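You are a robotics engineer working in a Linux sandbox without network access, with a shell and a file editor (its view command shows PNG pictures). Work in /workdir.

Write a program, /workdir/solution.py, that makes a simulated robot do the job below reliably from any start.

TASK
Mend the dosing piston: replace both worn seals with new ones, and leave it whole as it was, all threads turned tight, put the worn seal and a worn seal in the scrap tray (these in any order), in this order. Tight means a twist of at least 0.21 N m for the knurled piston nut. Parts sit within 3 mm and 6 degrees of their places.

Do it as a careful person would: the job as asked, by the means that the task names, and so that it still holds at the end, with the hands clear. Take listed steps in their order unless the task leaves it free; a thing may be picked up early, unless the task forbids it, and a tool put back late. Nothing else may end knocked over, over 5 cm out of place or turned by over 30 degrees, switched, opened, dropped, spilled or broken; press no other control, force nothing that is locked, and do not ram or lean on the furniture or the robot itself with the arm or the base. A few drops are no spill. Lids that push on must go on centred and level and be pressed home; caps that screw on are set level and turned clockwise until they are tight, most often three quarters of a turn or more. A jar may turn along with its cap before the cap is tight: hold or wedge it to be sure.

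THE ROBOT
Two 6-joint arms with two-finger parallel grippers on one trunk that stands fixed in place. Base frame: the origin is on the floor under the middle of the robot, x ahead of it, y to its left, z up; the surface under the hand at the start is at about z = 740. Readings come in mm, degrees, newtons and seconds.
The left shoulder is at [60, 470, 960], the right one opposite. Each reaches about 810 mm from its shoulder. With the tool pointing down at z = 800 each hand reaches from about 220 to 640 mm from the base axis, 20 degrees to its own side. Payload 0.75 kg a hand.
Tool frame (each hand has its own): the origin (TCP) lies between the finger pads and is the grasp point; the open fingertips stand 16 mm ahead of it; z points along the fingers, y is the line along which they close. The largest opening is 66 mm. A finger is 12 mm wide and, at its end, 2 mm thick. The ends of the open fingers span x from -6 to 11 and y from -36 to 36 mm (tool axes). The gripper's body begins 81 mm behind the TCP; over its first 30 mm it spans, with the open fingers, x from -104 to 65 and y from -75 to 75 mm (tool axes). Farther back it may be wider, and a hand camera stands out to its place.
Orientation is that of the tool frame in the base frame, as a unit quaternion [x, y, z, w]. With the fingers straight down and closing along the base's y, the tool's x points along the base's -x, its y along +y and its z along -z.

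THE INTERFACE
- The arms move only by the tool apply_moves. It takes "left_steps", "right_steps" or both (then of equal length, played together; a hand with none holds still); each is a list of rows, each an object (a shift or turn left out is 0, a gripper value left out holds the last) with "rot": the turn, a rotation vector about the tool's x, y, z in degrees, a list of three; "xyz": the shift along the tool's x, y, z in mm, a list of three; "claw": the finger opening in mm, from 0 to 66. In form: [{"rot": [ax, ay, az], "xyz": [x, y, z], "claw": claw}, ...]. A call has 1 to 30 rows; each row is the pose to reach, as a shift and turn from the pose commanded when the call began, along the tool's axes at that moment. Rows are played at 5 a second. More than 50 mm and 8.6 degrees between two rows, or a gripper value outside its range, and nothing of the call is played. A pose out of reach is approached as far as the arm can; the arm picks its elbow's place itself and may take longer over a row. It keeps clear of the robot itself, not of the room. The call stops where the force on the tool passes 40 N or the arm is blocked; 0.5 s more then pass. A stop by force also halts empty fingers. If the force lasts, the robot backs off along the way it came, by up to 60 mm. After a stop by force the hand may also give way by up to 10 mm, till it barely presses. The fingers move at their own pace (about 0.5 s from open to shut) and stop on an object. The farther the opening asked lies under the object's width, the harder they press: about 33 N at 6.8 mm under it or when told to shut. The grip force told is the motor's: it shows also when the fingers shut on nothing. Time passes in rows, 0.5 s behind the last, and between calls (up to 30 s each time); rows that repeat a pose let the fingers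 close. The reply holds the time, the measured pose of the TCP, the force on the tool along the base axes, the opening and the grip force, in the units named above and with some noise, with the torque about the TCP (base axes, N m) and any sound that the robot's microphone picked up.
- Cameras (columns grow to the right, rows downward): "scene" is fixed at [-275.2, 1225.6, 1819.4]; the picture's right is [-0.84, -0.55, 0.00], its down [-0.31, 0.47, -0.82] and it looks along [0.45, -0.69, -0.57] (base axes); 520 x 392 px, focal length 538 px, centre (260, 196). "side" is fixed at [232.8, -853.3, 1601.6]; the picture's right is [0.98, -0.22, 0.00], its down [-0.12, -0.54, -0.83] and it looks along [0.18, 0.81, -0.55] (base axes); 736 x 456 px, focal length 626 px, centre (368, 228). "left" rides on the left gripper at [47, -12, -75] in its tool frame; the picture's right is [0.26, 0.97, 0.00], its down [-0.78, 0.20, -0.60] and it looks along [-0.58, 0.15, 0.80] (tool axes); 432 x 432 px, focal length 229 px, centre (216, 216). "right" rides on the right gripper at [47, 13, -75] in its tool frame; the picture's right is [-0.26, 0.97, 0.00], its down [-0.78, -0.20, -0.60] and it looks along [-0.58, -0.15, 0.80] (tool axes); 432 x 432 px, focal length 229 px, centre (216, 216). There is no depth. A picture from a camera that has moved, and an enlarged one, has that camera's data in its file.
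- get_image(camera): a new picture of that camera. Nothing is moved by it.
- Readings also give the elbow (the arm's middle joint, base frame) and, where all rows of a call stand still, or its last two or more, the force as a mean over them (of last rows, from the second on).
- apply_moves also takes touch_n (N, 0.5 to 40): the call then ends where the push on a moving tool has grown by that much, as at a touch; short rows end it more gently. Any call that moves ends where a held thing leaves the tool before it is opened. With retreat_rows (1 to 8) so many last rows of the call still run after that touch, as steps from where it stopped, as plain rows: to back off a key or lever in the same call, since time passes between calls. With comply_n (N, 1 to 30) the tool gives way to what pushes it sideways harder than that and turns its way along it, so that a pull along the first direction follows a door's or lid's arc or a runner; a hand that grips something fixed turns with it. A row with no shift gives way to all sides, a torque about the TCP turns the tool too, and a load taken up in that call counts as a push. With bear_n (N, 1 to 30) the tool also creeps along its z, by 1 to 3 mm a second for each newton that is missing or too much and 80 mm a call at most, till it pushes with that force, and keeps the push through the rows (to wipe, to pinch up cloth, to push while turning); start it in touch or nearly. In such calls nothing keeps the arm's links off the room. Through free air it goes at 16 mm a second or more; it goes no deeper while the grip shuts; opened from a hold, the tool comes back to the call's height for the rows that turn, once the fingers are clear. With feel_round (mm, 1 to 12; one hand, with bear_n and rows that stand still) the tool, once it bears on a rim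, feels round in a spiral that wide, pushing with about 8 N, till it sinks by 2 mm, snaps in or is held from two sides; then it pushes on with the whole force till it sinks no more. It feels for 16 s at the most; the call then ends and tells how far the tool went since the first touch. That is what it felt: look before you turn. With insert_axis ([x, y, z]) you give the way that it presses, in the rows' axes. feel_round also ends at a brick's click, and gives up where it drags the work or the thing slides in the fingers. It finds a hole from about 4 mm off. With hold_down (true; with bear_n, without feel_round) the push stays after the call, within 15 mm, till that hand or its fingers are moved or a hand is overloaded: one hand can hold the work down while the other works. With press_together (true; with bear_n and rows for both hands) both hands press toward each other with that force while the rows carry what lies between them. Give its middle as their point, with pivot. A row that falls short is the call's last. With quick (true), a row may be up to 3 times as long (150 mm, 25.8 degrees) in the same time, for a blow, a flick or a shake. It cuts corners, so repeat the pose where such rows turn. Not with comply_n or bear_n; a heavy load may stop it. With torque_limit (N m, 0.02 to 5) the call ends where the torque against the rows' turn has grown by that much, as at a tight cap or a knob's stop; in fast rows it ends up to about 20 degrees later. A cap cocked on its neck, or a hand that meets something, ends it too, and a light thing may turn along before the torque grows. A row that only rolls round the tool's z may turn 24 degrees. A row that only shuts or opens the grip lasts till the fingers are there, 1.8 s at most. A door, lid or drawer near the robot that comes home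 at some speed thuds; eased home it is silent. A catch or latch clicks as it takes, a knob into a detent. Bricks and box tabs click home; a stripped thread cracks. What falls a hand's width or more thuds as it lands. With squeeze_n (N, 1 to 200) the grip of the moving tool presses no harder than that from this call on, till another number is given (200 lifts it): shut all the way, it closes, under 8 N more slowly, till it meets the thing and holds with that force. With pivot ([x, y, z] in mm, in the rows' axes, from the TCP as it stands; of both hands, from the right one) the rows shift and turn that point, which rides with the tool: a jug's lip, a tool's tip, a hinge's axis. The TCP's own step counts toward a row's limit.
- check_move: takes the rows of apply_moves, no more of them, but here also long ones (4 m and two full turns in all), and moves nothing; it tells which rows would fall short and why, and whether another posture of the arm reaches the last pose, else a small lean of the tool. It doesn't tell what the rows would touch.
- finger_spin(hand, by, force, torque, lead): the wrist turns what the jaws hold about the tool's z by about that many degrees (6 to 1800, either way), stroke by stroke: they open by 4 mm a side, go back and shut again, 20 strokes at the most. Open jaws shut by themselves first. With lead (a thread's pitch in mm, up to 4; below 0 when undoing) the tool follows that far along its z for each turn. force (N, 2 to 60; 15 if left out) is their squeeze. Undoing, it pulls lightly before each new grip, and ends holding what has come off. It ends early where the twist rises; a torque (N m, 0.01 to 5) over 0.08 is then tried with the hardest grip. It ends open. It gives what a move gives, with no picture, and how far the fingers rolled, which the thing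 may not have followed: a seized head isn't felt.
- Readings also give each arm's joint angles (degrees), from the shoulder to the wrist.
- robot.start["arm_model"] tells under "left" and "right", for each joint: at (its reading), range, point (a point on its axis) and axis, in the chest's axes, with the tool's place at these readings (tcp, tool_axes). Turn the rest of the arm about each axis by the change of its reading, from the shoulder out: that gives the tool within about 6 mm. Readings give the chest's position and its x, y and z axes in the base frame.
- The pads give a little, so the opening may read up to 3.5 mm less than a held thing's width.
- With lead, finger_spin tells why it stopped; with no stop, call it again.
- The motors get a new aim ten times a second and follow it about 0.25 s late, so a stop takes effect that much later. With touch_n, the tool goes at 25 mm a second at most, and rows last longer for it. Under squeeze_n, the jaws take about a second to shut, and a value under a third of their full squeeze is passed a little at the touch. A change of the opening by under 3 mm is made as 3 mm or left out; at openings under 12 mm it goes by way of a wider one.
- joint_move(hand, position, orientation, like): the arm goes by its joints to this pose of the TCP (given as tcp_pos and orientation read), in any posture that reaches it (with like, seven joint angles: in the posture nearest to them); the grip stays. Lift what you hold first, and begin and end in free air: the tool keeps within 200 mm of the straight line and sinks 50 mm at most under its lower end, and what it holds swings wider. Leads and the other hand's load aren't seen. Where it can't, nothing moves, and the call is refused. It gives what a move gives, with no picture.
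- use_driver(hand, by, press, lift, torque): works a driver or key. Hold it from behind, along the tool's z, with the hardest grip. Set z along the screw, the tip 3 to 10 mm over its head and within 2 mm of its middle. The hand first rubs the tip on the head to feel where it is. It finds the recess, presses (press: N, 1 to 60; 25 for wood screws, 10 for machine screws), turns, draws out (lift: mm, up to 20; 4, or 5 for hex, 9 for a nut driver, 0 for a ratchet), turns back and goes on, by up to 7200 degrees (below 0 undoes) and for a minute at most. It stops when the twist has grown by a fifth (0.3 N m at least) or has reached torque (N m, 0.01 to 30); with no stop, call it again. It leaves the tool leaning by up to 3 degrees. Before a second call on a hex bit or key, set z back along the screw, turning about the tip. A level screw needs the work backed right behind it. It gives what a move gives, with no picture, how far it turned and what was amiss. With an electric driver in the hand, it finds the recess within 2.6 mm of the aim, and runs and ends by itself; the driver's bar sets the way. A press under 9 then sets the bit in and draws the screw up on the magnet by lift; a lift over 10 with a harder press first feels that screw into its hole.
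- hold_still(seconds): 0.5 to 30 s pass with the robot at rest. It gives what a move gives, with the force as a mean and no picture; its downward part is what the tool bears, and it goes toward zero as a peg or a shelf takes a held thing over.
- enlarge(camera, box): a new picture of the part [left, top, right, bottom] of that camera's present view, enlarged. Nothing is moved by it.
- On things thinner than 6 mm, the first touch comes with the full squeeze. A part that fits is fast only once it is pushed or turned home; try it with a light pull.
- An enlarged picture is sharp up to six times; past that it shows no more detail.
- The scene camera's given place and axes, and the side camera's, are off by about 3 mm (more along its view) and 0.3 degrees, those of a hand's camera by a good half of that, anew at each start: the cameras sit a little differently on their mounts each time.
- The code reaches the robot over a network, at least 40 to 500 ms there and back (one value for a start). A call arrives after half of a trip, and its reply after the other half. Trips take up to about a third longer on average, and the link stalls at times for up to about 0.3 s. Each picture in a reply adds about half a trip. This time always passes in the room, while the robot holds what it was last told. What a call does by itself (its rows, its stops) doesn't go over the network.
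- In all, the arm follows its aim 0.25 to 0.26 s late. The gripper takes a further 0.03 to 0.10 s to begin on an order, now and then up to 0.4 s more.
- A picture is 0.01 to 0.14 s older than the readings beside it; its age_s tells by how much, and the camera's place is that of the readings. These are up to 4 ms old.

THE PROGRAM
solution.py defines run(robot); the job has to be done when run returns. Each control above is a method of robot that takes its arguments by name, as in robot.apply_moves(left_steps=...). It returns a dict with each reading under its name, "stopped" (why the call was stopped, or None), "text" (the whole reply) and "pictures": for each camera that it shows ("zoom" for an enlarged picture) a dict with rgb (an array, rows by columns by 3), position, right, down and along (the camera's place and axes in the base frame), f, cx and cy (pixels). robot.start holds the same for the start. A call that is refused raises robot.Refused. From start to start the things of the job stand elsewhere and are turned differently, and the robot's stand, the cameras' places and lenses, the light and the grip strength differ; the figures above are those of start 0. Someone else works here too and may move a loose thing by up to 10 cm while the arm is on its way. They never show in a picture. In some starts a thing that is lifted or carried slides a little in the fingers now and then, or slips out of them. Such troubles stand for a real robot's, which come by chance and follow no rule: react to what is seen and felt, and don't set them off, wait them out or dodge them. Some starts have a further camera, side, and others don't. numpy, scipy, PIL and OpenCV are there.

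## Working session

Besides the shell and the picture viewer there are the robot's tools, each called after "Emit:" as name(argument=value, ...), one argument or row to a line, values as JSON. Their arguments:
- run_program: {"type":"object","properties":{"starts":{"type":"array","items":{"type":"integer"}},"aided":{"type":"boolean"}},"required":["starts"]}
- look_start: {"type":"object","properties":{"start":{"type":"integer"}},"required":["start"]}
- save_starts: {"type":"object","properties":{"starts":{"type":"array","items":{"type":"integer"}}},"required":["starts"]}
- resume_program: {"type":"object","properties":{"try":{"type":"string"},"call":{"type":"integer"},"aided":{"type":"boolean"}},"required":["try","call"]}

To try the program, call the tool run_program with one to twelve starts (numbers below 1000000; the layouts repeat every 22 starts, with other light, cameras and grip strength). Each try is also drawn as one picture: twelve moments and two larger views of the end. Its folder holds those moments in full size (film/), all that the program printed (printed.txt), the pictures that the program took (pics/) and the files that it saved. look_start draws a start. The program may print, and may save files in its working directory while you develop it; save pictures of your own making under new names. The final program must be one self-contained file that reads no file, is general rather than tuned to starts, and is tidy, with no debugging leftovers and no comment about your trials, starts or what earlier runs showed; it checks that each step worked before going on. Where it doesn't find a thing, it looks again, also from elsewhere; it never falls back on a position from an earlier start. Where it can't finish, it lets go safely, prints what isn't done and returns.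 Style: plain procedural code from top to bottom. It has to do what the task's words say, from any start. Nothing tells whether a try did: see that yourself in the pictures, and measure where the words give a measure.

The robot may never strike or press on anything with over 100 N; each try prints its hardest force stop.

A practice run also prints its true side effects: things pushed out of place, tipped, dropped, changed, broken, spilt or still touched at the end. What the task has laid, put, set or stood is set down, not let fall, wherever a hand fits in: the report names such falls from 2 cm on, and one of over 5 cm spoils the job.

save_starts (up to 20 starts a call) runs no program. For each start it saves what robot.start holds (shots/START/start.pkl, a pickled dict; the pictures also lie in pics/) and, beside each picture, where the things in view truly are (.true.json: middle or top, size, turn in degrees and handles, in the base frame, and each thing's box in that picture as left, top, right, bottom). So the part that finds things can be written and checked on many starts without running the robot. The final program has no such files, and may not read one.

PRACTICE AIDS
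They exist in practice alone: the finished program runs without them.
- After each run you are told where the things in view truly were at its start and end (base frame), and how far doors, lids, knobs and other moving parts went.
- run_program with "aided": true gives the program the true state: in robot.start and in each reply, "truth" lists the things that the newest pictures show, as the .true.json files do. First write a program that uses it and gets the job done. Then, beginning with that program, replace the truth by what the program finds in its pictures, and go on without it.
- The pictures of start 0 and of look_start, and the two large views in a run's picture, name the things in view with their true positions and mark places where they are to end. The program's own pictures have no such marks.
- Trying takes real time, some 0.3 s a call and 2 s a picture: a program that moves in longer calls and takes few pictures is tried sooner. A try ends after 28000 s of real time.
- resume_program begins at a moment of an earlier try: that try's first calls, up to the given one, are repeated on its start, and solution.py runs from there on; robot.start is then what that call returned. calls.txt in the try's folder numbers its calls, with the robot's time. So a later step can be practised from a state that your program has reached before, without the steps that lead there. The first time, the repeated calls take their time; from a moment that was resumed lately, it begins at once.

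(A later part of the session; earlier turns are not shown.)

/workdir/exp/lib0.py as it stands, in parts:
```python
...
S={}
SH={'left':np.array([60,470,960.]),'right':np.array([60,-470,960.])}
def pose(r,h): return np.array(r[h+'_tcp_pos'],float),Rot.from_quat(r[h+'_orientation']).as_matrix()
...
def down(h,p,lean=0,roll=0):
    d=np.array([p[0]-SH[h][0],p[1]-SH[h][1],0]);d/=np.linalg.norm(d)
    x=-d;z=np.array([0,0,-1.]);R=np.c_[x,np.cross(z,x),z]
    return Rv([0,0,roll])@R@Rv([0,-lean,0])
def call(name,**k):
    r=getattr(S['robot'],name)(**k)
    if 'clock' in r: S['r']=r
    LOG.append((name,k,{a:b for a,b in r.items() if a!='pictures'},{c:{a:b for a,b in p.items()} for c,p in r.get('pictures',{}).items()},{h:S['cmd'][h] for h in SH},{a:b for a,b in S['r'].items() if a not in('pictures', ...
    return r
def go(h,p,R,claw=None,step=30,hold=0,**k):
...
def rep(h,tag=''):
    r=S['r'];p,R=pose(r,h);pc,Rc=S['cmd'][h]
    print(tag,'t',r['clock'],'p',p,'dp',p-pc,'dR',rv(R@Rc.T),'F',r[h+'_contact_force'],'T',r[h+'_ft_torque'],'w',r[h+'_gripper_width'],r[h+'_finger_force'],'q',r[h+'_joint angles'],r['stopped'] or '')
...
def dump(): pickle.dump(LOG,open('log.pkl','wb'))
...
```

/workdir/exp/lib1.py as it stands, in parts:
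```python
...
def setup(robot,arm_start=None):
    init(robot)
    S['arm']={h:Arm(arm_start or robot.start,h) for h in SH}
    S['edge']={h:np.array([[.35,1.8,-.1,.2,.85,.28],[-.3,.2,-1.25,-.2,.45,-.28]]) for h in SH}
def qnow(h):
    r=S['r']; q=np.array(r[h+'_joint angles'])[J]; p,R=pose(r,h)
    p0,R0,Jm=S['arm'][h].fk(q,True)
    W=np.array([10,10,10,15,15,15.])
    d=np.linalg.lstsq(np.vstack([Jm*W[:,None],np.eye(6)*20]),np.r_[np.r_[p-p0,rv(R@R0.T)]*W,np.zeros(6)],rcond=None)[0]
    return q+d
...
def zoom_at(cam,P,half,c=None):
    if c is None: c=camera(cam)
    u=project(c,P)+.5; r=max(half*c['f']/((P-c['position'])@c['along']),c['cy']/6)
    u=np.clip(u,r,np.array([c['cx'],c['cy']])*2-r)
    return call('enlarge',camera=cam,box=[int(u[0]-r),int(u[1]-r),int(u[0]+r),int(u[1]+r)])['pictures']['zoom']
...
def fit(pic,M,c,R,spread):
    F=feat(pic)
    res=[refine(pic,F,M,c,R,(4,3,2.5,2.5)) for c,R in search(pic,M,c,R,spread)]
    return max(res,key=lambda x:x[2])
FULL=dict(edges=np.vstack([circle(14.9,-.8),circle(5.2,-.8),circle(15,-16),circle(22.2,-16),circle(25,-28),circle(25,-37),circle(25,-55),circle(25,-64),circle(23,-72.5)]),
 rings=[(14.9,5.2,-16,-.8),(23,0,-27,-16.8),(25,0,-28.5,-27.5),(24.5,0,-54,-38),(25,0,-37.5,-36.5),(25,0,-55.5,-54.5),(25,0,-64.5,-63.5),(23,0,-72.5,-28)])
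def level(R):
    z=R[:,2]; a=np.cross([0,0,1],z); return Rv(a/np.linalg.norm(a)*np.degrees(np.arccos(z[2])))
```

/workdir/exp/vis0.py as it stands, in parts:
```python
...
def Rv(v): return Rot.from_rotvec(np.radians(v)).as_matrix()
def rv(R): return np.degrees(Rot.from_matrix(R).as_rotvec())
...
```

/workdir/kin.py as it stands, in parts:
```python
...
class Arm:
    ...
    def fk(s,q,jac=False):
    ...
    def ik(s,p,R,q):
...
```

View /workdir/v/a.jpg

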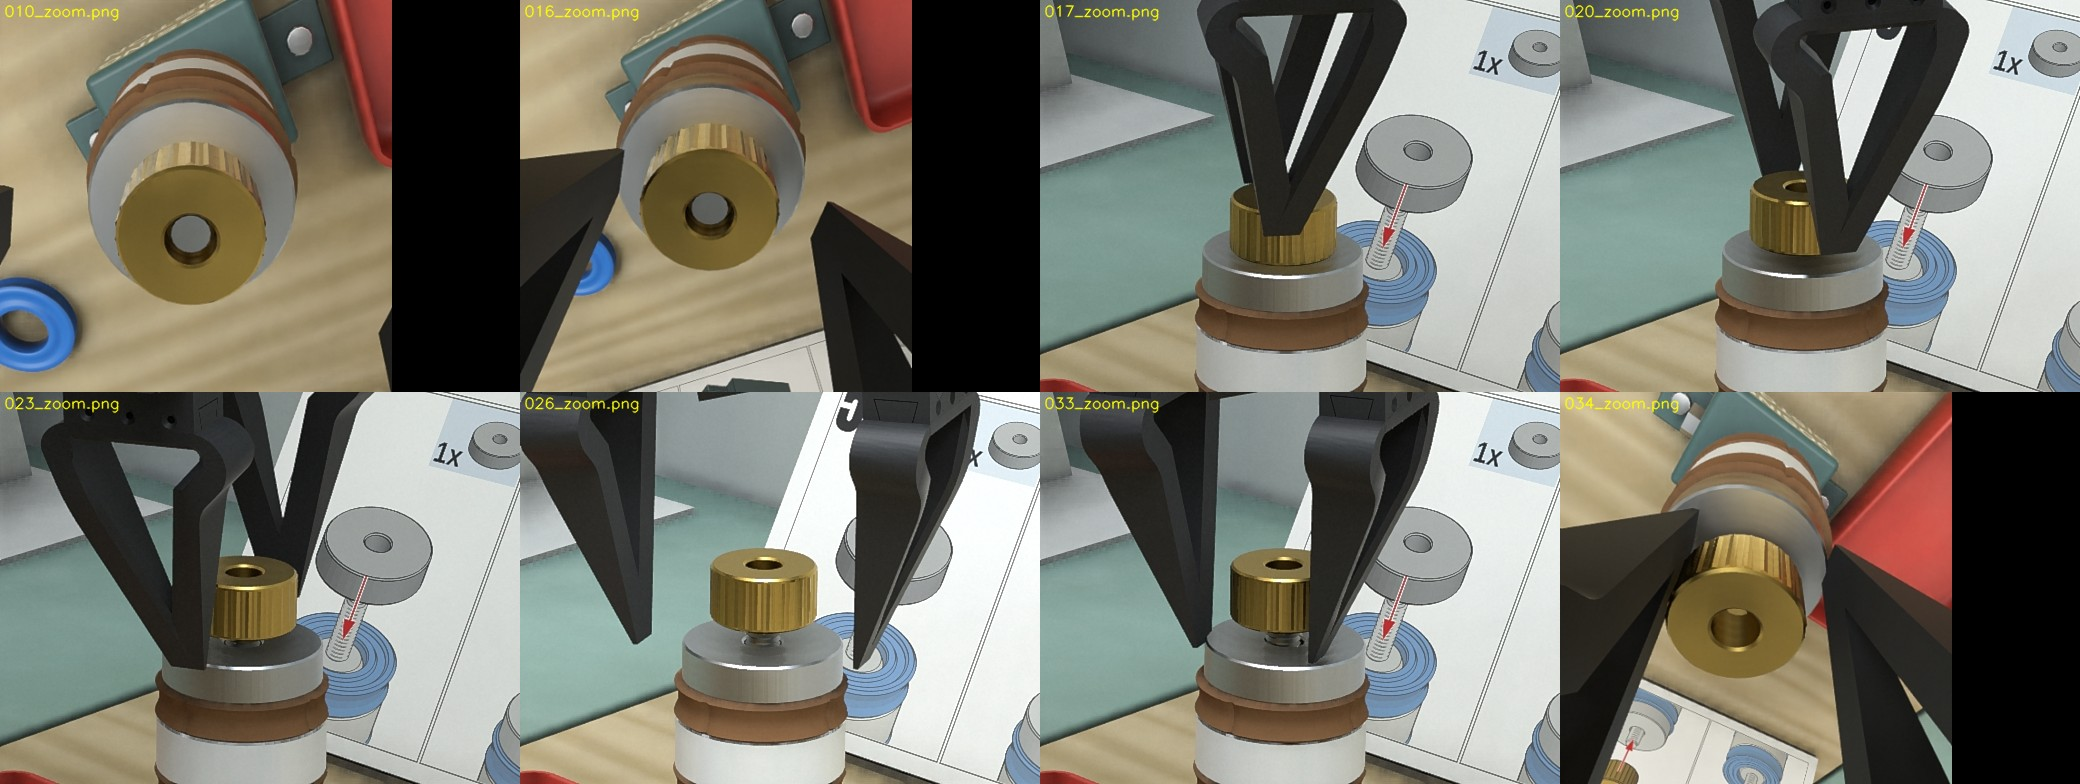

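```bash
cd /workdir; cat > an3.py <<'E'
import pickle,numpy as np
from kin import *
np.set_printoptions(precision=2,suppress=True,linewidth=200)
s=pickle.load(open('shots/4/start.pkl','rb'))
A=Arm(s,'left')
L=pickle.load(open('runs/004_start4/log.pkl','rb'))
X=[];Y=[];W=[]
for n,k,r,pics,cmd,_ in L:
    if 'clock' not in r: continue
    q=np.array(r['left_joint angles'])[J]
    p,R,Jm=A.fk(q,True)
    qc=A.ik(*cmd['left'],q)
    Jr=np.vstack([np.degrees(Jm[:3])/1000,Jm[3:]])
    tau=Jr.T@np.r_[r['left_contact_force'],r['left_ft_torque']]
    X.append(q-qc);Y.append(tau);W.append(np.r_[r['left_contact_force'],r['left_ft_torque']])
X=np.array(X)[1:];Y=np.array(Y)[1:];W=np.array(W)[1:]
for j in range(6):
    c=np.polyfit(X[:,j],Y[:,j],1); print(j,c,np.std(Y[:,j]-np.polyval(c,X[:,j])),np.std(Y[:,j]))
B=np.linalg.lstsq(np.c_[X,np.ones(len(X))],Y,rcond=None)[0]; print(B); print(np.std(Y-np.c_[X,np.ones(len(X))]@B,0))
E
python3 an3.py
```

```text
0 [0.28 0.  ] 0.3004380838178496 0.3062463153009329
1 [-0.37  0.48] 0.4384411514493246 0.4717844128292629
2 [1.83 1.19] 0.6913432869910192 1.017023085095975
3 [-1.03  0.01] 0.1132922214082373 0.11676765366033214
4 [-1.12  0.58] 0.6895010238869125 0.7210816036012273
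5 [ 0.08 -0.  ] 0.022109736645988472 0.029966200437363765
[[ 0.14 -0.13 -0.08  0.04  0.05  0.02]
 [-0.03 -0.01 -1.04  0.   -0.92  0.  ]
 [ 0.07  1.1   1.83  0.03  1.12 -0.  ]
 [-2.56 -3.63 -3.45 -0.88 -1.3   0.2 ]
 [ 0.04  1.03  1.7   0.02  1.24 -0.01]
 [ 0.16  0.02  0.36  0.1   0.26  0.08]
 [ 0.09  0.28  1.18  0.01  0.8  -0.01]]
[0.29 0.32 0.43 0.11 0.25 0.02]
```

```bash
cd /workdir; cat > exp/lib2.py <<'E'
def play(h,qs,claw=None,**k):
    A=S['arm'][h]; p0,R0=S['cmd'][h]; rows=[]
    for i,q in enumerate(qs):
        p,R=A.fk(q); rows.append({'xyz':(R0.T@(p-p0)).tolist(),'rot':rv(R0.T@R).tolist()})
        if claw is not None: rows[-1]['claw']=claw[i] if hasattr(claw,'__len__') else claw
    S['cmd'][h]=(p,R); S['qc'][h]=np.array(qs[-1])
    return call('apply_moves',**{h+'_steps':rows},**k)
def glide(h,p,R,claw=None,last=1.5,step=30,learn=True,**k):
    A=S['arm'][h]; E=S['edge'][h]; q0=qnow(h); p0,R0=A.fk(q0); p=np.array(p,float)
    w=rv(R@R0.T); D=max(np.linalg.norm(p-p0),np.linalg.norm(w)*4.5,1e-3)
    rem=[0]; s=last
    while rem[-1]+s<D*.9: rem.append(rem[-1]+s); s=min(step,s*2.2)
    qs=[];q=q0; off=S['qc'][h]-q0; sg=np.zeros(6); ref=q0.copy()
    for x in rem[::-1]:
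        t=1-x/D; q=A.ik(p0+t*(p-p0),Rv(w*t)@R0,q)
        mv=np.abs(q-ref)>.05; sg[mv]=np.sign(q-ref)[mv]; ref[mv]=q[mv]
        qs.append(q-np.where(sg>0,E[1],np.where(sg<0,E[0],E.mean(0))))
    r=play(h,qs,claw,**k)
    q2=qnow(h)
    S['res']=q2-q; S['sg']=sg
    if learn and not r['stopped']:
        for j in range(6):
            if sg[j] and abs(q2[j]-q0[j])>.5: E[int(sg[j]>0),j]+=.5*(q2-q)[j]
    return r
def trim(h,p,R,n=3,tol=.4,verbose=True):
    A=S['arm'][h]; E=S['edge'][h]
    for i in range(n):
        q=qnow(h); pn,Rn=pose(S['r'],h); e=p-pn
        if np.hypot(*e[:2])<tol and abs(e[2])<2*tol: break
        Jm=A.fk(q,True)[2]
        use=[3,4]+([2] if abs(e[2])>2*tol else [])
        d=np.zeros(6); m=3 if len(use)==3 else 2
        d[use]=np.linalg.solve(Jm[:m][:,use],e[:m])
        mv=np.abs(d)>.04
        qc=np.where(mv,q+d-np.where(d>0,E[1],E[0]),q-E.mean(0))
        play(h,[qc])
        if verbose: print('      trim err',pose(S['r'],h)[0]-p,'d',d,'got',qnow(h)-q,'e',qnow(h)-qc)
E
cat > exp/e3.py <<'E'
def run(robot):
    setup(robot); h='left'; S['cams']=robot.start['pictures']; S['qc']={x:qnow(x) for x in SH}
    P=np.array([442,113,940.])
    go('right',[300,-300,1050],S['cmd']['right'][1])
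    R=down(h,P)
    r=call('joint_move',hand=h,position=(P+[0,0,50]).tolist(),orientation=Rot.from_matrix(R).as_quat().tolist()); S['cmd'][h]=(P+[0,0,50],R); S['qc'][h]=S['arm'][h].ik(*S['cmd'][h],qnow(h)); rep(h,'jm')
    rng=np.random.default_rng(0)
    for last in (1.5,0.6):
      for i in range(8):
        p=P+rng.uniform(-20,20,3)
        glide(h,p,R,last=last); print('glide',S['r']['clock'],pose(S['r'],h)[0]-p,'res',S['res'],'sg',S['sg'],'e',qnow(h)-S['qc'][h])
        trim(h,p,R)
    dump()
E
cat exp/lib0.py exp/vis0.py exp/lib1.py exp/lib2.py exp/e3.py > solution.py
```

```text
(no output)
```

Emit:
run_program(
  starts=[4,26],
  aided=true,
)

```text
start 4: the program ran to its end; ended at 68 s after 65 calls; force stops 0; side effects: none; picture: runs/006_start4/film.png
truly, at the start (base frame, mm): new seal middle [324.0, 54.0, 745.0], turned 142.0 degrees; guide ring middle [442.0, 113.0, 834.0], turned -90.0 degrees; new seal middle [502.0, -10.0, 745.0], turned 66.0 degrees; follower plate middle [442.0, 113.0, 858.0], turned -90.0 degrees; knurled piston nut middle [442.0, 113.0, 872.0], turned -90.0 degrees; worn seal middle [442.0, 113.0, 820.0], turned -90.0 degrees; worn seal middle [442.0, 113.0, 847.0], turned -90.0 degrees; scrap top [426.0, 218.0, 744.0], turned -92.0 degrees; white spares box left front ear middle [330.0, -165.0, 741.0], turned to -0.0 degrees (shut 90.0, open 0.0); white spares box left side middle [422.0, -165.0, 741.0], turned to -0.0 degrees (shut 90.0, open 0.0); white spares box left back ear middle [514.0, -165.0, 741.0], turned to 0.0 degrees (shut 90.0, open 0.0); white spares box front wall middle [330.0, -272.0, 741.0], turned to -0.0 degrees (shut 90.0, open 0.0); white spares box wall top middle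 [301.0, -272.0, 741.0], turned to -0.0 degrees (shut 90.0, open 0.0); white spares box inner wall middle [273.0, -272.0, 741.0], turned to -0.0 degrees (shut 90.0, open 0.0); white spares box middle [422.0, -272.0, 741.0], turned -90.0 degrees; white spares box back wall middle [515.0, -272.0, 741.0], turned to -0.0 degrees (shut 90.0, open 0.0)
truly, at the end (base frame, mm): new seal middle [324.0, 54.0, 745.0], turned 142.0 degrees; guide ring middle [442.0, 113.0, 834.0], turned -90.0 degrees; new seal middle [502.0, -10.0, 745.0], turned 66.0 degrees; follower plate middle [442.0, 113.0, 858.0], turned -90.0 degrees; knurled piston nut middle [442.0, 113.0, 872.0], turned -90.0 degrees; worn seal middle [442.0, 113.0, 820.0], turned -90.0 degrees; worn seal middle [442.0, 113.0, 847.0], turned -90.0 degrees; scrap top [426.0, 218.0, 744.0], turned -92.0 degrees; scrap tray middle [426.0, 218.0, 754.0], turned -92.0 degrees; piston leaflet middle [721.0, 95.0, 873.0], turned -90.0 degrees; white spares box wall top middle [301.0, -272.0, 741.0], turned to -0.0 degrees (shut 90.0, open 0.0); white spares box inner wall middle [273.0, -272.0, 741.0], turned to -0.0 degrees (shut 90.0, open 0.0); white spares box front wall middle [330.0, -272.0, 741.0], turned to -0.0 degrees (shut 90.0, open 0.0); white spares box right front ear middle [330.0, -379.0, 741.0], turned to -0.0 degrees (shut 90.0, open 0.0); white spares box middle [422.0, -272.0, 741.0], turned -90.0 degrees; white spares box left front ear middle [330.0, -165.0, 741.0], turned to -0.0 degrees (shut 90.0, open 0.0)
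truly, parts that move: white spares box left front ear turns from 90 (shut) to 0 (open) degrees: -0 at the start, -0 to -0 on the way, -0 at the end; white spares box left side turns from 90 (shut) to 0 (open) degrees: -0 at the start, -0 to -0 on the way, -0 at the end; white spares box left back ear turns from 90 (shut) to 0 (open) degrees: 0 at the start, 0 to 0 on the way, 0 at the end; white spares box front wall turns from 90 (shut) to 0 (open) degrees: -0 at the start, -0 to -0 on the way, -0 at the end; white spares box wall top turns from 90 (shut) to 0 (open) degrees: -0 at the start, -0 to -0 on the way, -0 at the end; white spares box inner wall turns from 90 (shut) to 0 (open) degrees: -0 at the start, -0 to -0 on the way, -0 at the end; white spares box back wall turns from 90 (shut) to 0 (open) degrees: -0 at the start, -0 to -0 on the way, -0 at the end; white spares box right front ear turns from 90 (shut) to 0 (open) degrees: -0 at the start, -0 to -0 on the way, -0 at the end
] got [ 0.01 -0.01 -0.01  0.    0.    0.  ] e [ 0.    1.15  1.22 -0.3  -0.32  0.06]
glide 53.2 [ 1.77 -1.28  0.04] res [-0.02  0.42 -0.72 -0.01  0.17  0.1 ] sg [-1. -1.  1.  0.  1. -1.] e [ 0.29  2.28 -0.18 -0.01  0.18  0.39]
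      trim err [ 0.97 -0.28 -0.06] d [0.   0.   0.   0.06 0.62 0.  ] got [-0.02 -0.04  0.09 -0.    0.28 -0.01] e [-0.03  1.22  0.72 -0.27 -0.25  0.07]
      trim err [ 0.97 -0.38  0.04] d [0.   0.   0.   0.13 0.26 0.  ] got [ 0.01 -0.   -0.01  0.   -0.    0.  ] e [ 0.    1.26  0.62 -0.32 -0.17  0.08]
      trim err [ 0.97 -0.38  0.14] d [0.   0.   0.   0.1  0.28 0.  ] got [-0.   -0.01 -0.    0.    0.    0.  ] e [-0.01  1.26  0.62 -0.3  -0.18  0.08]
glide 57.5 [-0.91  1.14 -0.17] res [-0.02  0.06 -0.06 -0.01  0.48  0.14] sg [ 1.  1.  1.  0. -1.  1.] e [-0.34  0.51  0.12 -0.01  0.26 -0.04]
      trim err [-0.11  0.64 -0.37] d [ 0.    0.    0.    0.06 -0.41  0.  ] got [-0.02  0.03 -0.02  0.   -0.24 -0.01] e [-0.03  1.31  0.59 -0.26  0.19  0.11]
      trim err [-0.11  0.54 -0.27] d [ 0.    0.    0.    0.11 -0.15  0.  ] got [ 0.01 -0.   -0.01  0.   -0.    0.  ] e [-0.    1.27  0.6  -0.31  0.17  0.12]
      trim err [-0.11  0.44 -0.17] d [ 0.    0.    0.    0.09 -0.13  0.  ] got [ 0.01 -0.   -0.01  0.   -0.    0.  ] e [-0.    1.27  0.6  -0.29  0.15  0.12]
glide 61.5 [ 1.03 -0.32 -0.16] res [-0.06  0.05 -0.07  0.02 -0.21 -0.08] sg [ 1.  1. -1.  0.  1. -1.] e [-0.39  0.54  1.01  0.02 -0.12  0.27]
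      trim err [ 0.13  0.48 -0.06] d [0.   0.   0.   0.14 0.28 0.  ] got [ 0.    0.03 -0.07  0.01  0.41  0.  ] e [-0.01  1.32  0.53 -0.33  0.12  0.12]
      trim err [ 0.63 -0.02 -0.06] d [ 0.    0.    0.    0.13 -0.07  0.  ] got [ 0.01 -0.02  0.05 -0.03 -0.24  0.  ] e [ 0.    1.27  0.64 -0.35 -0.15  0.12]
      trim err [ 0.53 -0.02 -0.06] d [0.   0.   0.   0.12 0.13 0.  ] got [ 0.02 -0.    0.01 -0.02  0.01  0.01] e [ 0.01  1.29  0.6  -0.34 -0.14  0.12]
glide 65.6 [-0.31 -0.59 -0.53] res [ 0.06 -0.1   0.28  0.03 -0.34 -0.13] sg [-1.  1. -1.  0.  1. -1.] e [ 0.36  0.41  1.32  0.03 -0.35  0.22]
      trim err [ 0.19  0.61 -0.43] d [ 0.    0.    0.   -0.18  0.05  0.  ] got [-0.01  0.08 -0.15 -0.32  0.3  -0.  ] e [-0.02  1.34  0.51  0.06  0.07  0.08]
      trim err [ 0.59  0.31 -0.33] d [ 0.    0.    0.    0.17 -0.08  0.  ] got [-0.01 -0.01 -0.01  0.01 -0.14 -0.  ] e [-0.02  1.26  0.65 -0.36 -0.04  0.08]
      trim err [ 0.79  0.01 -0.23] d [0.   0.   0.   0.18 0.06 0.  ] got [ 0.01 -0.01 -0.   -0.01 -0.1   0.  ] e [ 0.    1.26  0.66 -0.39 -0.34  0.09]

start 26: the program ran to its end; ended at 77 s after 60 calls; force stops 0; side effects: none; picture: runs/006_start26/film.png
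truly, at the start (base frame, mm): new seal middle [324.0, 54.0, 745.0], turned 142.0 degrees; guide ring middle [442.0, 113.0, 834.0], turned -90.0 degrees; new seal middle [502.0, -10.0, 745.0], turned 66.0 degrees; follower plate middle [442.0, 113.0, 858.0], turned -90.0 degrees; knurled piston nut middle [442.0, 113.0, 872.0], turned -90.0 degrees; worn seal middle [442.0, 113.0, 820.0], turned -90.0 degrees; worn seal middle [442.0, 113.0, 847.0], turned -90.0 degrees; scrap top [426.0, 217.0, 744.0], turned -92.0 degrees; white spares box left front ear middle [330.0, -165.0, 741.0], turned to -0.0 degrees (shut 90.0, open 0.0); white spares box left side middle [422.0, -165.0, 741.0], turned to -0.0 degrees (shut 90.0, open 0.0); white spares box left back ear middle [514.0, -166.0, 741.0], turned to 0.0 degrees (shut 90.0, open 0.0); white spares box front wall middle [330.0, -272.0, 741.0], turned to -0.0 degrees (shut 90.0, open 0.0); white spares box wall top middle [301.0, -272.0, 741.0], turned to -0.0 degrees (shut 90.0, open 0.0); white spares box middle [422.0, -272.0, 741.0], turned -90.0 degrees; white spares box inner wall middle [273.0, -272.0, 741.0], turned to -0.0 degrees (shut 90.0, open 0.0); scrap tray middle [426.0, 217.0, 754.0], turned -92.0 degrees
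truly, at the end (base frame, mm): new seal middle [324.0, 54.0, 745.0], turned 142.0 degrees; guide ring middle [442.0, 113.0, 834.0], turned -90.0 degrees; new seal middle [502.0, -10.0, 745.0], turned 66.0 degrees; follower plate middle [442.0, 113.0, 858.0], turned -90.0 degrees; knurled piston nut middle [442.0, 113.0, 872.0], turned -90.0 degrees; worn seal middle [442.0, 113.0, 820.0], turned -90.0 degrees; worn seal middle [442.0, 113.0, 847.0], turned -90.0 degrees; scrap top [426.0, 217.0, 744.0], turned -92.0 degrees; scrap tray middle [426.0, 217.0, 754.0], turned -92.0 degrees; piston leaflet middle [721.0, 95.0, 873.0], turned -90.0 degrees; white spares box wall top middle [301.0, -272.0, 741.0], turned to -0.0 degrees (shut 90.0, open 0.0); white spares box inner wall middle [273.0, -272.0, 741.0], turned to -0.0 degrees (shut 90.0, open 0.0); white spares box front wall middle [330.0, -272.0, 741.0], turned to -0.0 degrees (shut 90.0, open 0.0); white spares box right front ear middle [330.0, -380.0, 741.0], turned to -0.0 degrees (shut 90.0, open 0.0); white spares box middle [422.0, -272.0, 741.0], turned -90.0 degrees; white spares box left front ear middle [330.0, -165.0, 741.0], turned to -0.0 degrees (shut 90.0, open 0.0)
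truly, parts that move: white spares box left front ear turns from 90 (shut) to 0 (open) degrees: -0 at the start, -0 to -0 on the way, -0 at the end; white spares box left side turns from 90 (shut) to 0 (open) degrees: -0 at the start, -0 to -0 on the way, -0 at the end; white spares box left back ear turns from 90 (shut) to 0 (open) degrees: 0 at the start, 0 to 0 on the way, 0 at the end; white spares box front wall turns from 90 (shut) to 0 (open) degrees: -0 at the start, -0 to -0 on the way, -0 at the end; white spares box wall top turns from 90 (shut) to 0 (open) degrees: -0 at the start, -0 to -0 on the way, -0 at the end; white spares box inner wall turns from 90 (shut) to 0 (open) degrees: -0 at the start, -0 to -0 on the way, -0 at the end; white spares box right front ear turns from 90 (shut) to 0 (open) degrees: -0 at the start, -0 to -0 on the way, -0 at the end; white spares box right side turns from 90 (shut) to 0 (open) degrees: -0 at the start, -0 to -0 on the way, -0 at the end
[-1. -1.  1.  1.  1. -1.] e [ 0.45  2.11  0.27 -0.26 -0.17  0.42]
      trim err [0.64 0.29 0.19] d [ 0.    0.    0.   -0.53  0.15  0.  ] got [-0.02 -0.05  0.05 -0.67  0.01  0.02] e [ 0.    1.34  0.59  0.06 -0.12  0.12]
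      trim err [ 0.74 -0.71  0.19] d [0.   0.   0.   0.19 0.08 0.  ] got [ 0.    0.06 -0.11  0.19 -0.1  -0.01] e [ 0.02  1.46  0.43 -0.24 -0.17  0.1 ]
      trim err [ 0.74 -0.81  0.19] d [ 0.    0.    0.   -0.01  0.3   0.  ] got [ 0.01 -0.01  0.02  0.   -0.02  0.  ] e [ 0.03  1.38  0.56 -0.02 -0.3   0.11]
glide 61.5 [ 0.37 -0.08  1.44] res [-0.03 -0.39  0.39  0.02 -0.52 -0.13] sg [-1. -1.  1.  1.  1. -1.] e [ 0.22  1.73  0.61 -0.23 -0.51  0.2 ]
      trim err [-0.33  0.42  0.54] d [ 0.    0.    0.28  0.05 -0.21  0.  ] got [ 0.01 -0.01  0.2  -0.01  0.02  0.  ] e [ 0.03  1.28  0.34 -0.3   0.23  0.08]
      trim err [ 0.47 -0.08  0.74] d [ 0.    0.    0.    0.03 -0.15  0.  ] got [-0.01 -0.01 -0.02 -0.01 -0.24 -0.  ] e [ 0.    1.29  0.62 -0.03 -0.1   0.07]
      trim err [-0.43  0.42  0.64] d [0.   0.   0.   0.07 0.11 0.  ] got [ 0.02  0.01  0.   -0.    0.28  0.01] e [ 0.04  1.3   0.64 -0.31 -0.08  0.08]
glide 66.6 [0.39 1.14 0.33] res [-0.13 -0.11  0.12  0.01  0.02 -0.14] sg [ 1.  1.  1.  0. -1.  1.] e [-0.34  0.56  0.54 -0.01  0.01 -0.26]
      trim err [-0.01  0.24  0.33] d [ 0.    0.    0.    0.32 -0.14  0.  ] got [ 0.03 -0.02  0.04  0.19 -0.14  0.  ] e [ 0.02  1.25  0.71 -0.36  0.    0.04]
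glide 69.4 [-0.47  2.28  0.54] res [-0.02 -0.27  0.37 -0.32  0.15  0.07] sg [ 1.  1. -1. -1.  1.  1.] e [-0.3   0.35  1.23 -0.12 -0.1  -0.12]
      trim err [ 0.43 -0.42  0.44] d [ 0.    0.    0.    0.39 -0.55  0.  ] got [ 0.    0.03 -0.04  0.38 -0.65 -0.01] e [-0.02  1.24  0.72 -0.24 -0.1   0.03]
      trim err [-0.17 -0.02  0.54] d [ 0.    0.    0.   -0.    0.17  0.  ] got [ 0.01 -0.01 -0.01 -0.    0.22  0.  ] e [-0.    1.2   0.76 -0.1  -0.13  0.04]
glide 73.3 [-0.41  0.11 -1.03] res [-0.01 -0.14  0.44  0.09 -0.34  0.01] sg [-1.  1. -1. -1.  1. -1.] e [ 0.23  0.34  1.49  0.13 -0.51  0.28]
      trim err [ 0.49 -0.19  0.87] d [ 0.    0.   -0.2  -0.06  0.09  0.  ] got [-0.01  0.02 -0.41 -0.1   0.17 -0.  ] e [-0.03  1.19  1.05  0.   -0.26  0.04]
      trim err [-0.01  0.21 -1.13] d [ 0.    0.    0.17  0.06 -0.03  0.  ] got [ 0.01 -0.01  0.39 -0.02 -0.21  0.  ] e [-0.01  1.16  0.7  -0.31 -0.38  0.05]
      trim err [-0.51 -0.09  2.37] d [ 0.    0.   -0.22  0.04  0.18  0.  ] got [ 0.01 -0.02 -0.63  0.13  0.69 -0.06] e [-0.01  1.15  0.85 -0.15  0.17 -0.02]
```

```bash
cd /workdir; head -1 runs/006_start4/printed.txt;  grep glide runs/006_start4/printed.txt | cut -c1-175; head -1 runs/006_start26/printed.txt; grep glide runs/006_start26/printed.txt | cut -c1-175
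```

```text
jm t 4.0 p [437.7 113.4 980.4] dp [-4.3  0.4 -9.6] dR [1.23 1.24 0.25] F [-4.4, 2.9, -1.1] T [0.05, 0.04, 0.02] w 66.0 0.0 q [43.3, 36.4, 0.0, 51.0, 0.0, 94.3, 0.5] 
glide 5.6 [ -2.68   3.21 -11.84] res [-0.07  0.55  1.31  0.03 -0.51 -0.14] sg [ 0.  1.  1.  0. -1. -1.] e [-0.04  0.75  0.06  0.03  0.34  0.14]
glide 9.7 [-0.56  0.67 -5.61] res [ 0.07  0.39  0.43 -0.2  -0.28  0.19] sg [ 1. -1.  1. -1. -1.  1.] e [-0.23  2.19 -0.17  0.    0.32 -0.09]
glide 13.6 [-1.77  1.42 -5.94] res [-0.05  0.26  0.69  0.18 -0.18  0.02] sg [-1.  1. -1.  1.  1. -1.] e [ 0.3   0.74  0.59 -0.02  0.27  0.3 ]
glide 17.6 [-0.8   0.87 -2.31] res [ 0.01  0.04  0.38 -0.07 -0.12 -0.07] sg [-1.  1. -1.  1. -1. -1.] e [ 0.34  0.65  0.62 -0.27  0.34  0.22]
glide 21.7 [-0.6   1.36 -3.39] res [-0.07 -0.32  1.22  0.02 -0.78 -0.06] sg [ 1.  1. -1.  0.  1.  1.] e [-0.37  0.31  1.47  0.02 -0.33 -0.34]
glide 25.8 [-0.53  1.07 -2.36] res [-0.05 -0.2   0.79  0.   -0.63 -0.15] sg [-1. -1.  1.  0. -1. -1.] e [ 0.28  1.79  0.41  0.   -0.23  0.1 ]
glide 29.6 [-0.19 -0.01 -0.83] res [ 0.01 -0.13  0.38  0.01 -0.42 -0.  ] sg [ 1.  1. -1.  0. -1.  1.] e [-0.32  0.34  1.24  0.01 -0.34 -0.31]
glide 33.5 [ 0.23  0.48 -2.19] res [-0.06 -0.06  0.52 -0.   -0.57 -0.11] sg [-1. -1.  1.  0.  1. -1.] e [ 0.25  1.83  0.54 -0.   -0.51  0.07]
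glide 37.6 [-0.12  0.05 -1.29] res [ 0.    0.11  0.06 -0.    0.   -0.15] sg [-1.  1. -1.  0.  1. -1.] e [ 0.31  0.51  1.11 -0.   -0.22  0.03]
glide 41.7 [-1.03  0.28 -0.12] res [ 0.05 -0.26  0.48  0.   -0.21  0.23] sg [-1.  1.  1.  0. -1. -1.] e [ 0.36  0.2   0.76  0.   -0.34  0.33]
glide 44.9 [-0.74 -0.46 -0.1 ] res [ 0.01 -0.01  0.04  0.21  0.02  0.25] sg [ 1.  1.  1.  1. -1.  1.] e [-0.32  0.45  0.55  0.01 -0.22 -0.06]
glide 48.8 [-0.96  1.39 -3.61] res [-0.04  0.42 -0.05  0.01  0.46  0.16] sg [-1. -1.  1.  0.  1. -1.] e [0.29 2.29 0.48 0.01 0.24 0.37]
glide 53.2 [ 1.77 -1.28  0.04] res [-0.02  0.42 -0.72 -0.01  0.17  0.1 ] sg [-1. -1.  1.  0.  1. -1.] e [ 0.29  2.28 -0.18 -0.01  0.18  0.39]
glide 57.5 [-0.91  1.14 -0.17] res [-0.02  0.06 -0.06 -0.01  0.48  0.14] sg [ 1.  1.  1.  0. -1.  1.] e [-0.34  0.51  0.12 -0.01  0.26 -0.04]
glide 61.5 [ 1.03 -0.32 -0.16] res [-0.06  0.05 -0.07  0.02 -0.21 -0.08] sg [ 1.  1. -1.  0.  1. -1.] e [-0.39  0.54  1.01  0.02 -0.12  0.27]
glide 65.6 [-0.31 -0.59 -0.53] res [ 0.06 -0.1   0.28  0.03 -0.34 -0.13] sg [-1.  1. -1.  0.  1. -1.] e [ 0.36  0.41  1.32  0.03 -0.35  0.22]
jm t 4.2 p [438.6 113.8 980.4] dp [-3.4  0.8 -9.6] dR [1.08 1.18 0.1 ] F [-3.7, 3.1, -1.3] T [0.0, 0.01, 0.04] w 66.0 0.2 q [43.3, 36.4, 0.0, 51.0, 0.0, 94.3, 0.2] 
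glide 6.0 [ -4.18   0.61 -10.84] res [ 0.3   0.48  1.24 -0.1  -0.59  0.38] sg [ 1.  1.  1.  0. -1.  1.] e [ 0.    0.68 -0.01 -0.1   0.26  0.1 ]
glide 10.9 [-0.26  0.37 -6.31] res [ 0.03  0.4   0.54 -0.09 -0.5   0.  ] sg [-1. -1.  1.  1.  1. -1.] e [ 0.38  2.2  -0.09 -0.29 -0.05  0.28]
glide 15.6 [-1.97  2.82 -4.74] res [-0.17 -0.04  0.98  0.2  -0.18  0.03] sg [-1.  1. -1.  1.  1. -1.] e [ 0.18  0.4   0.88 -0.04  0.02  0.31]
glide 20.4 [-0.7  -0.93 -1.81] res [ 0.11  0.18  0.03  0.06 -0.1   0.12] sg [-1.  1. -1. -1. -1. -1.] e [0.37 0.6  0.42 0.26 0.45 0.42]
glide 25.3 [-0.9   0.06 -2.39] res [ 0.06  0.29 -0.07 -0.01  0.24  0.05] sg [ 1.  1. -1.  1.  1.  1.] e [-0.24  0.8   0.34 -0.26  0.44 -0.23]
glide 30.2 [ 0.17 -0.03 -3.46] res [-0.    0.34  0.08 -0.02 -0.16 -0.04] sg [-1. -1.  1.  1. -1. -1.] e [ 0.32  2.34 -0.28 -0.26  0.34  0.32]
glide 34.9 [-0.69  1.19 -2.33] res [-0.04 -0.24  0.88 -0.   -0.67  0.02] sg [ 1.  1. -1.  1. -1.  1.] e [-0.31  0.41  1.26 -0.25 -0.25 -0.24]
glide 39.6 [ 0.53  0.48 -1.89] res [-0.08 -0.08  0.5  -0.01 -0.6  -0.06] sg [-1. -1.  1.  0.  1. -1.] e [ 0.24  2.09  0.18 -0.03 -0.28  0.28]
glide 42.5 [ 0.58  0.95 -0.69] res [-0.12  0.02  0.09  0.01 -0.01 -0.26] sg [-1.  1. -1. -1.  1. -1.] e [0.2  0.56 0.9  0.21 0.01 0.07]
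glide 47.4 [-0.03  0.28 -2.62] res [-0.02  0.25  0.06 -0.01 -0.01  0.06] sg [-1.  1.  1. -1. -1. -1.] e [ 0.24  0.79 -0.01  0.19  0.08  0.26]
glide 52.7 [-2.44 -0.36 -2.9 ] res [ 0.16  0.02  0.53  0.13 -0.18  0.26] sg [ 1.  1.  1.  1. -1.  1.] e [-0.13  0.68  0.49 -0.12 -0.1   0.02]
glide 56.4 [-0.86 -1.71 -0.01] res [ 0.2  -0.02  0.05 -0.01 -0.18  0.19] sg [-1. -1.  1.  1.  1. -1.] e [ 0.45  2.11  0.27 -0.26 -0.17  0.42]
glide 61.5 [ 0.37 -0.08  1.44] res [-0.03 -0.39  0.39  0.02 -0.52 -0.13] sg [-1. -1.  1.  1.  1. -1.] e [ 0.22  1.73  0.61 -0.23 -0.51  0.2 ]
glide 66.6 [0.39 1.14 0.33] res [-0.13 -0.11  0.12  0.01  0.02 -0.14] sg [ 1.  1.  1.  0. -1.  1.] e [-0.34  0.56  0.54 -0.01  0.01 -0.26]
glide 69.4 [-0.47  2.28  0.54] res [-0.02 -0.27  0.37 -0.32  0.15  0.07] sg [ 1.  1. -1. -1.  1.  1.] e [-0.3   0.35  1.23 -0.12 -0.1  -0.12]
glide 73.3 [-0.41  0.11 -1.03] res [-0.01 -0.14  0.44  0.09 -0.34  0.01] sg [-1.  1. -1. -1.  1. -1.] e [ 0.23  0.34  1.49  0.13 -0.51  0.28]
```

```bash
cd /workdir; cat > exp/lib2.py <<'E'
OUT=open('log.txt','w')
def log(*a): print(*a,file=OUT,flush=True)
def rep(h,tag=''):
    r=S['r'];p,R=pose(r,h)
    log(tag,'t',r['clock'],'p',p,'e',qnow(h)-S['qc'][h],'F',r[h+'_contact_force'],'T',r[h+'_ft_torque'],'w',r[h+'_gripper_width'],r[h+'_finger_force'],'q7',r[h+'_joint angles'][6],r['stopped'] or '')
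def band(h,q):
    a=np.radians(q[1]+11.3); b=np.radians(q[1]+q[2]); c=np.radians(q[1]+q[2]+q[4])
    up=306*np.sin(a); fo=300*np.sin(b); to=200*np.sin(c)
    sh=1.3*(up+.8*fo+.2*to)/465; el=.65*(fo+.3*to)/297
    return np.array([0,sh,el,0,0.3*to/200,0]),np.array([.32,.82,.6,.25,.27,.28])
def play(h,qs,claw=None,**k):
    A=S['arm'][h]; p0,R0=S['cmd'][h]; rows=[]
    for i,q in enumerate(qs):
        p,R=A.fk(q); rows.append({'xyz':(R0.T@(p-p0)).tolist(),'rot':rv(R0.T@R).tolist()})
        if claw is not None: rows[-1]['claw']=claw[i] if hasattr(claw,'__len__') else claw
    S['cmd'][h]=(p,R); S['qc'][h]=np.array(qs[-1])
    return call('apply_moves',**{h+'_steps':rows},**k)
def sync(h,p,R):
    call('joint_move',hand=h,position=list(map(float,p)),orientation=Rot.from_matrix(R).as_quat().tolist()); S['cmd'][h]=(np.array(p,float),R); S['qc'][h]=S['arm'][h].ik(p,R,qnow(h))
def glide(h,p,R,claw=None,last=1.5,step=30,**k):
    A=S['arm'][h]; q0=qnow(h); p0,R0=A.fk(q0); p=np.array(p,float)
    w=rv(R@R0.T); D=max(np.linalg.norm(p-p0),np.linalg.norm(w)*5,1e-3)
    rem=[0]; s=last
    while rem[-1]+s<D*.97: rem.append(rem[-1]+s); s=min(step,s*2)
    qs=[];q=q0; sg=np.zeros(6); ref=q0.copy()
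    for x in rem[::-1]:
        t=1-x/D; q=A.ik(p0+t*(p-p0),Rv(w*t)@R0,q)
        mv=np.abs(q-ref)>.05; sg[mv]=np.sign(q-ref)[mv]; ref[mv]=q[mv]
        c,b=band(h,q); qs.append(q-c+sg*b)
    r=play(h,qs,claw,**k)
    log('  glide',r['clock'],'err',pose(r,h)[0]-p,'res',qnow(h)-q,'sg',sg,r['stopped'] or '')
    return r
def trim(h,p,R,n=3,tol=.5):
    A=S['arm'][h]
    for i in range(n):
        q=qnow(h); pn,Rn=pose(S['r'],h); e=p-pn
        if np.hypot(*e[:2])<tol and abs(e[2])<2*tol: break
        Jm=A.fk(q,True)[2]
        use=[3,4]+([2] if abs(e[2])>2*tol else [])
        d=np.zeros(6); m=3 if len(use)==3 else 2
        d[use]=np.linalg.solve(Jm[:m][:,use],e[:m])
        c,b=band(h,q); sg=np.sign(d)*(np.abs(d)>.05)
        play(h,[q+d*np.abs(sg)-c+sg*b])
        log('      trim err',pose(S['r'],h)[0]-p,'d',d,'got',qnow(h)-q)
def relax(h,claw=None,n=1,**k):
    q=qnow(h); return play(h,[q-band(h,q)[0]]*n,claw,**k)
def roll(h,steps,**k):
    rows=[{'rot':[0,0,a],'xyz':[0,0,z],'claw':c} for a,z,c in steps]
    p,R=S['cmd'][h]; a,z,c=steps[-1]; S['cmd'][h]=(p+R[:,2]*z,R@Rv([0,0,a]))
    q=S['qc'][h].copy(); q[5]+=a*(-1 if h=='left' else 1); S['qc'][h]=S['arm'][h].ik(*S['cmd'][h],q)
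    return call('apply_moves',**{h+'_steps':rows},**k)
E
cat > exp/e4.py <<'E'
def run(robot):
    setup(robot); h='left'; S['cams']=robot.start['pictures']; S['qc']={x:qnow(x) for x in SH}
    P=np.array([442,113,880.])
    go('right',[300,-300,1050],S['cmd']['right'][1])
    R=down(h,P)
    sync(h,P+[0,0,90],R)
    glide(h,P+[0,0,45],R)
    c,A,q,_=fit(zoom_at(h,P-[0,0,30],50),FULL,P,np.eye(3),[10,10,10,6,6,0]); A=level(A); log(c,rv(A),q)
    glide(h,c+A@[0,0,25],A@R)
    c,A,q,_=fit(zoom_at(h,c-[0,0,25],45),FULL,c,A,[3,3,3,2,2,0]); A=level(A); log(c,rv(A),q)
    c=c-A@R@[1.9,.3,0]
    glide(h,c+A@[0,0,3],A@R,claw=45); trim(h,c+A@[0,0,3],A@R); relax(h)
    zoom_at('scene',P,45); rep(h)
    roll(h,[(144*(i+1)/6,0,42) for i in range(6)]); rep(h,'wound')
    try:
        for k in range(14):
            r=roll(h,[(0,0,0)]*3+[(-24*(i+1),-1.5*24*(i+1)/360,0) for i in range(12)]); rep(h,f'turn{k}')
            if k>=5:
                q=qnow(h); p0,R0=pose(S['r'],h)
                glide(h,p0+A@[0,0,10],R0,last=5); rep(h,'pull')
                if pose(S['r'],h)[0][2]-p0[2]>6: break
            relax(h); rep(h,'relaxed')
            r=roll(h,[(0,0,40)]*2+[(24*(i+1),0,40) for i in range(12)]); rep(h,f'back{k}')
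            if k%2: zoom_at('scene',P,30)
        zoom_at('scene',P,45)
        p0,R0=pose(S['r'],h)
        glide(h,p0+A@[0,0,25],R0)
        zoom_at('scene',P,45)
        zoom_at(h,pose(S['r'],h)[0],45)
    except robot.Refused as e: log('refused',e)
    dump()
E
cat exp/lib0.py exp/vis0.py exp/lib1.py exp/lib2.py exp/e4.py > solution.py
```

```text
(no output)
```

Emit:
run_program(
  starts=[4],
)

```text
start 4: the program ran to its end; ended at 83 s after 45 calls; force stops 0; side effects: dp nut is still touched; picture: runs/007_start4/film.png
truly, at the start (base frame, mm): new seal middle [324.0, 54.0, 745.0], turned 142.0 degrees; guide ring middle [442.0, 113.0, 834.0], turned -90.0 degrees; new seal middle [502.0, -10.0, 745.0], turned 66.0 degrees; follower plate middle [442.0, 113.0, 858.0], turned -90.0 degrees; knurled piston nut middle [442.0, 113.0, 872.0], turned -90.0 degrees; worn seal middle [442.0, 113.0, 820.0], turned -90.0 degrees; worn seal middle [442.0, 113.0, 847.0], turned -90.0 degrees; scrap top [426.0, 218.0, 744.0], turned -92.0 degrees; white spares box left front ear middle [330.0, -165.0, 741.0], turned to -0.0 degrees (shut 90.0, open 0.0); white spares box left side middle [422.0, -165.0, 741.0], turned to -0.0 degrees (shut 90.0, open 0.0); white spares box left back ear middle [514.0, -165.0, 741.0], turned to 0.0 degrees (shut 90.0, open 0.0); white spares box front wall middle [330.0, -272.0, 741.0], turned to -0.0 degrees (shut 90.0, open 0.0); white spares box wall top middle [301.0, -272.0, 741.0], turned to -0.0 degrees (shut 90.0, open 0.0); white spares box inner wall middle [273.0, -272.0, 741.0], turned to -0.0 degrees (shut 90.0, open 0.0); white spares box middle [422.0, -272.0, 741.0], turned -90.0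 degrees; white spares box back wall middle [515.0, -272.0, 741.0], turned to -0.0 degrees (shut 90.0, open 0.0)
truly, at the end (base frame, mm): new seal middle [324.0, 54.0, 745.0], turned 142.0 degrees; guide ring middle [442.0, 113.0, 834.0], turned -90.0 degrees; new seal middle [502.0, -10.0, 745.0], turned 66.0 degrees; follower plate middle [442.0, 113.0, 858.0], turned -90.0 degrees; knurled piston nut middle [442.0, 112.0, 919.0], turned 49.0 degrees; worn seal middle [442.0, 113.0, 820.0], turned -90.0 degrees; worn seal middle [442.0, 113.0, 847.0], turned -90.0 degrees; scrap top [426.0, 218.0, 744.0], turned -92.0 degrees; scrap tray middle [426.0, 218.0, 754.0], turned -92.0 degrees; piston leaflet middle [721.0, 95.0, 873.0], turned -90.0 degrees; white spares box wall top middle [301.0, -272.0, 741.0], turned to -0.0 degrees (shut 90.0, open 0.0); white spares box inner wall middle [273.0, -272.0, 741.0], turned to -0.0 degrees (shut 90.0, open 0.0); white spares box front wall middle [330.0, -272.0, 741.0], turned to -0.0 degrees (shut 90.0, open 0.0); white spares box right front ear middle [330.0, -379.0, 741.0], turned to -0.0 degrees (shut 90.0, open 0.0); white spares box middle [422.0, -272.0, 741.0], turned -90.0 degrees; white spares box left front ear middle [330.0, -165.0, 741.0], turned to -0.0 degrees (shut 90.0, open 0.0)
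truly, parts that move: white spares box left front ear turns from 90 (shut) to 0 (open) degrees: -0 at the start, -0 to -0 on the way, -0 at the end; white spares box left side turns from 90 (shut) to 0 (open) degrees: -0 at the start, -0 to -0 on the way, -0 at the end; white spares box left back ear turns from 90 (shut) to 0 (open) degrees: 0 at the start, 0 to 0 on the way, 0 at the end; white spares box front wall turns from 90 (shut) to 0 (open) degrees: -0 at the start, -0 to -0 on the way, -0 at the end; white spares box wall top turns from 90 (shut) to 0 (open) degrees: -0 at the start, -0 to -0 on the way, -0 at the end; white spares box inner wall turns from 90 (shut) to 0 (open) degrees: -0 at the start, -0 to -0 on the way, -0 at the end; white spares box back wall turns from 90 (shut) to 0 (open) degrees: -0 at the start, -0 to -0 on the way, -0 at the end; white spares box right front ear turns from 90 (shut) to 0 (open) degrees: -0 at the start, -0 to -0 on the way, -0 at the end
```

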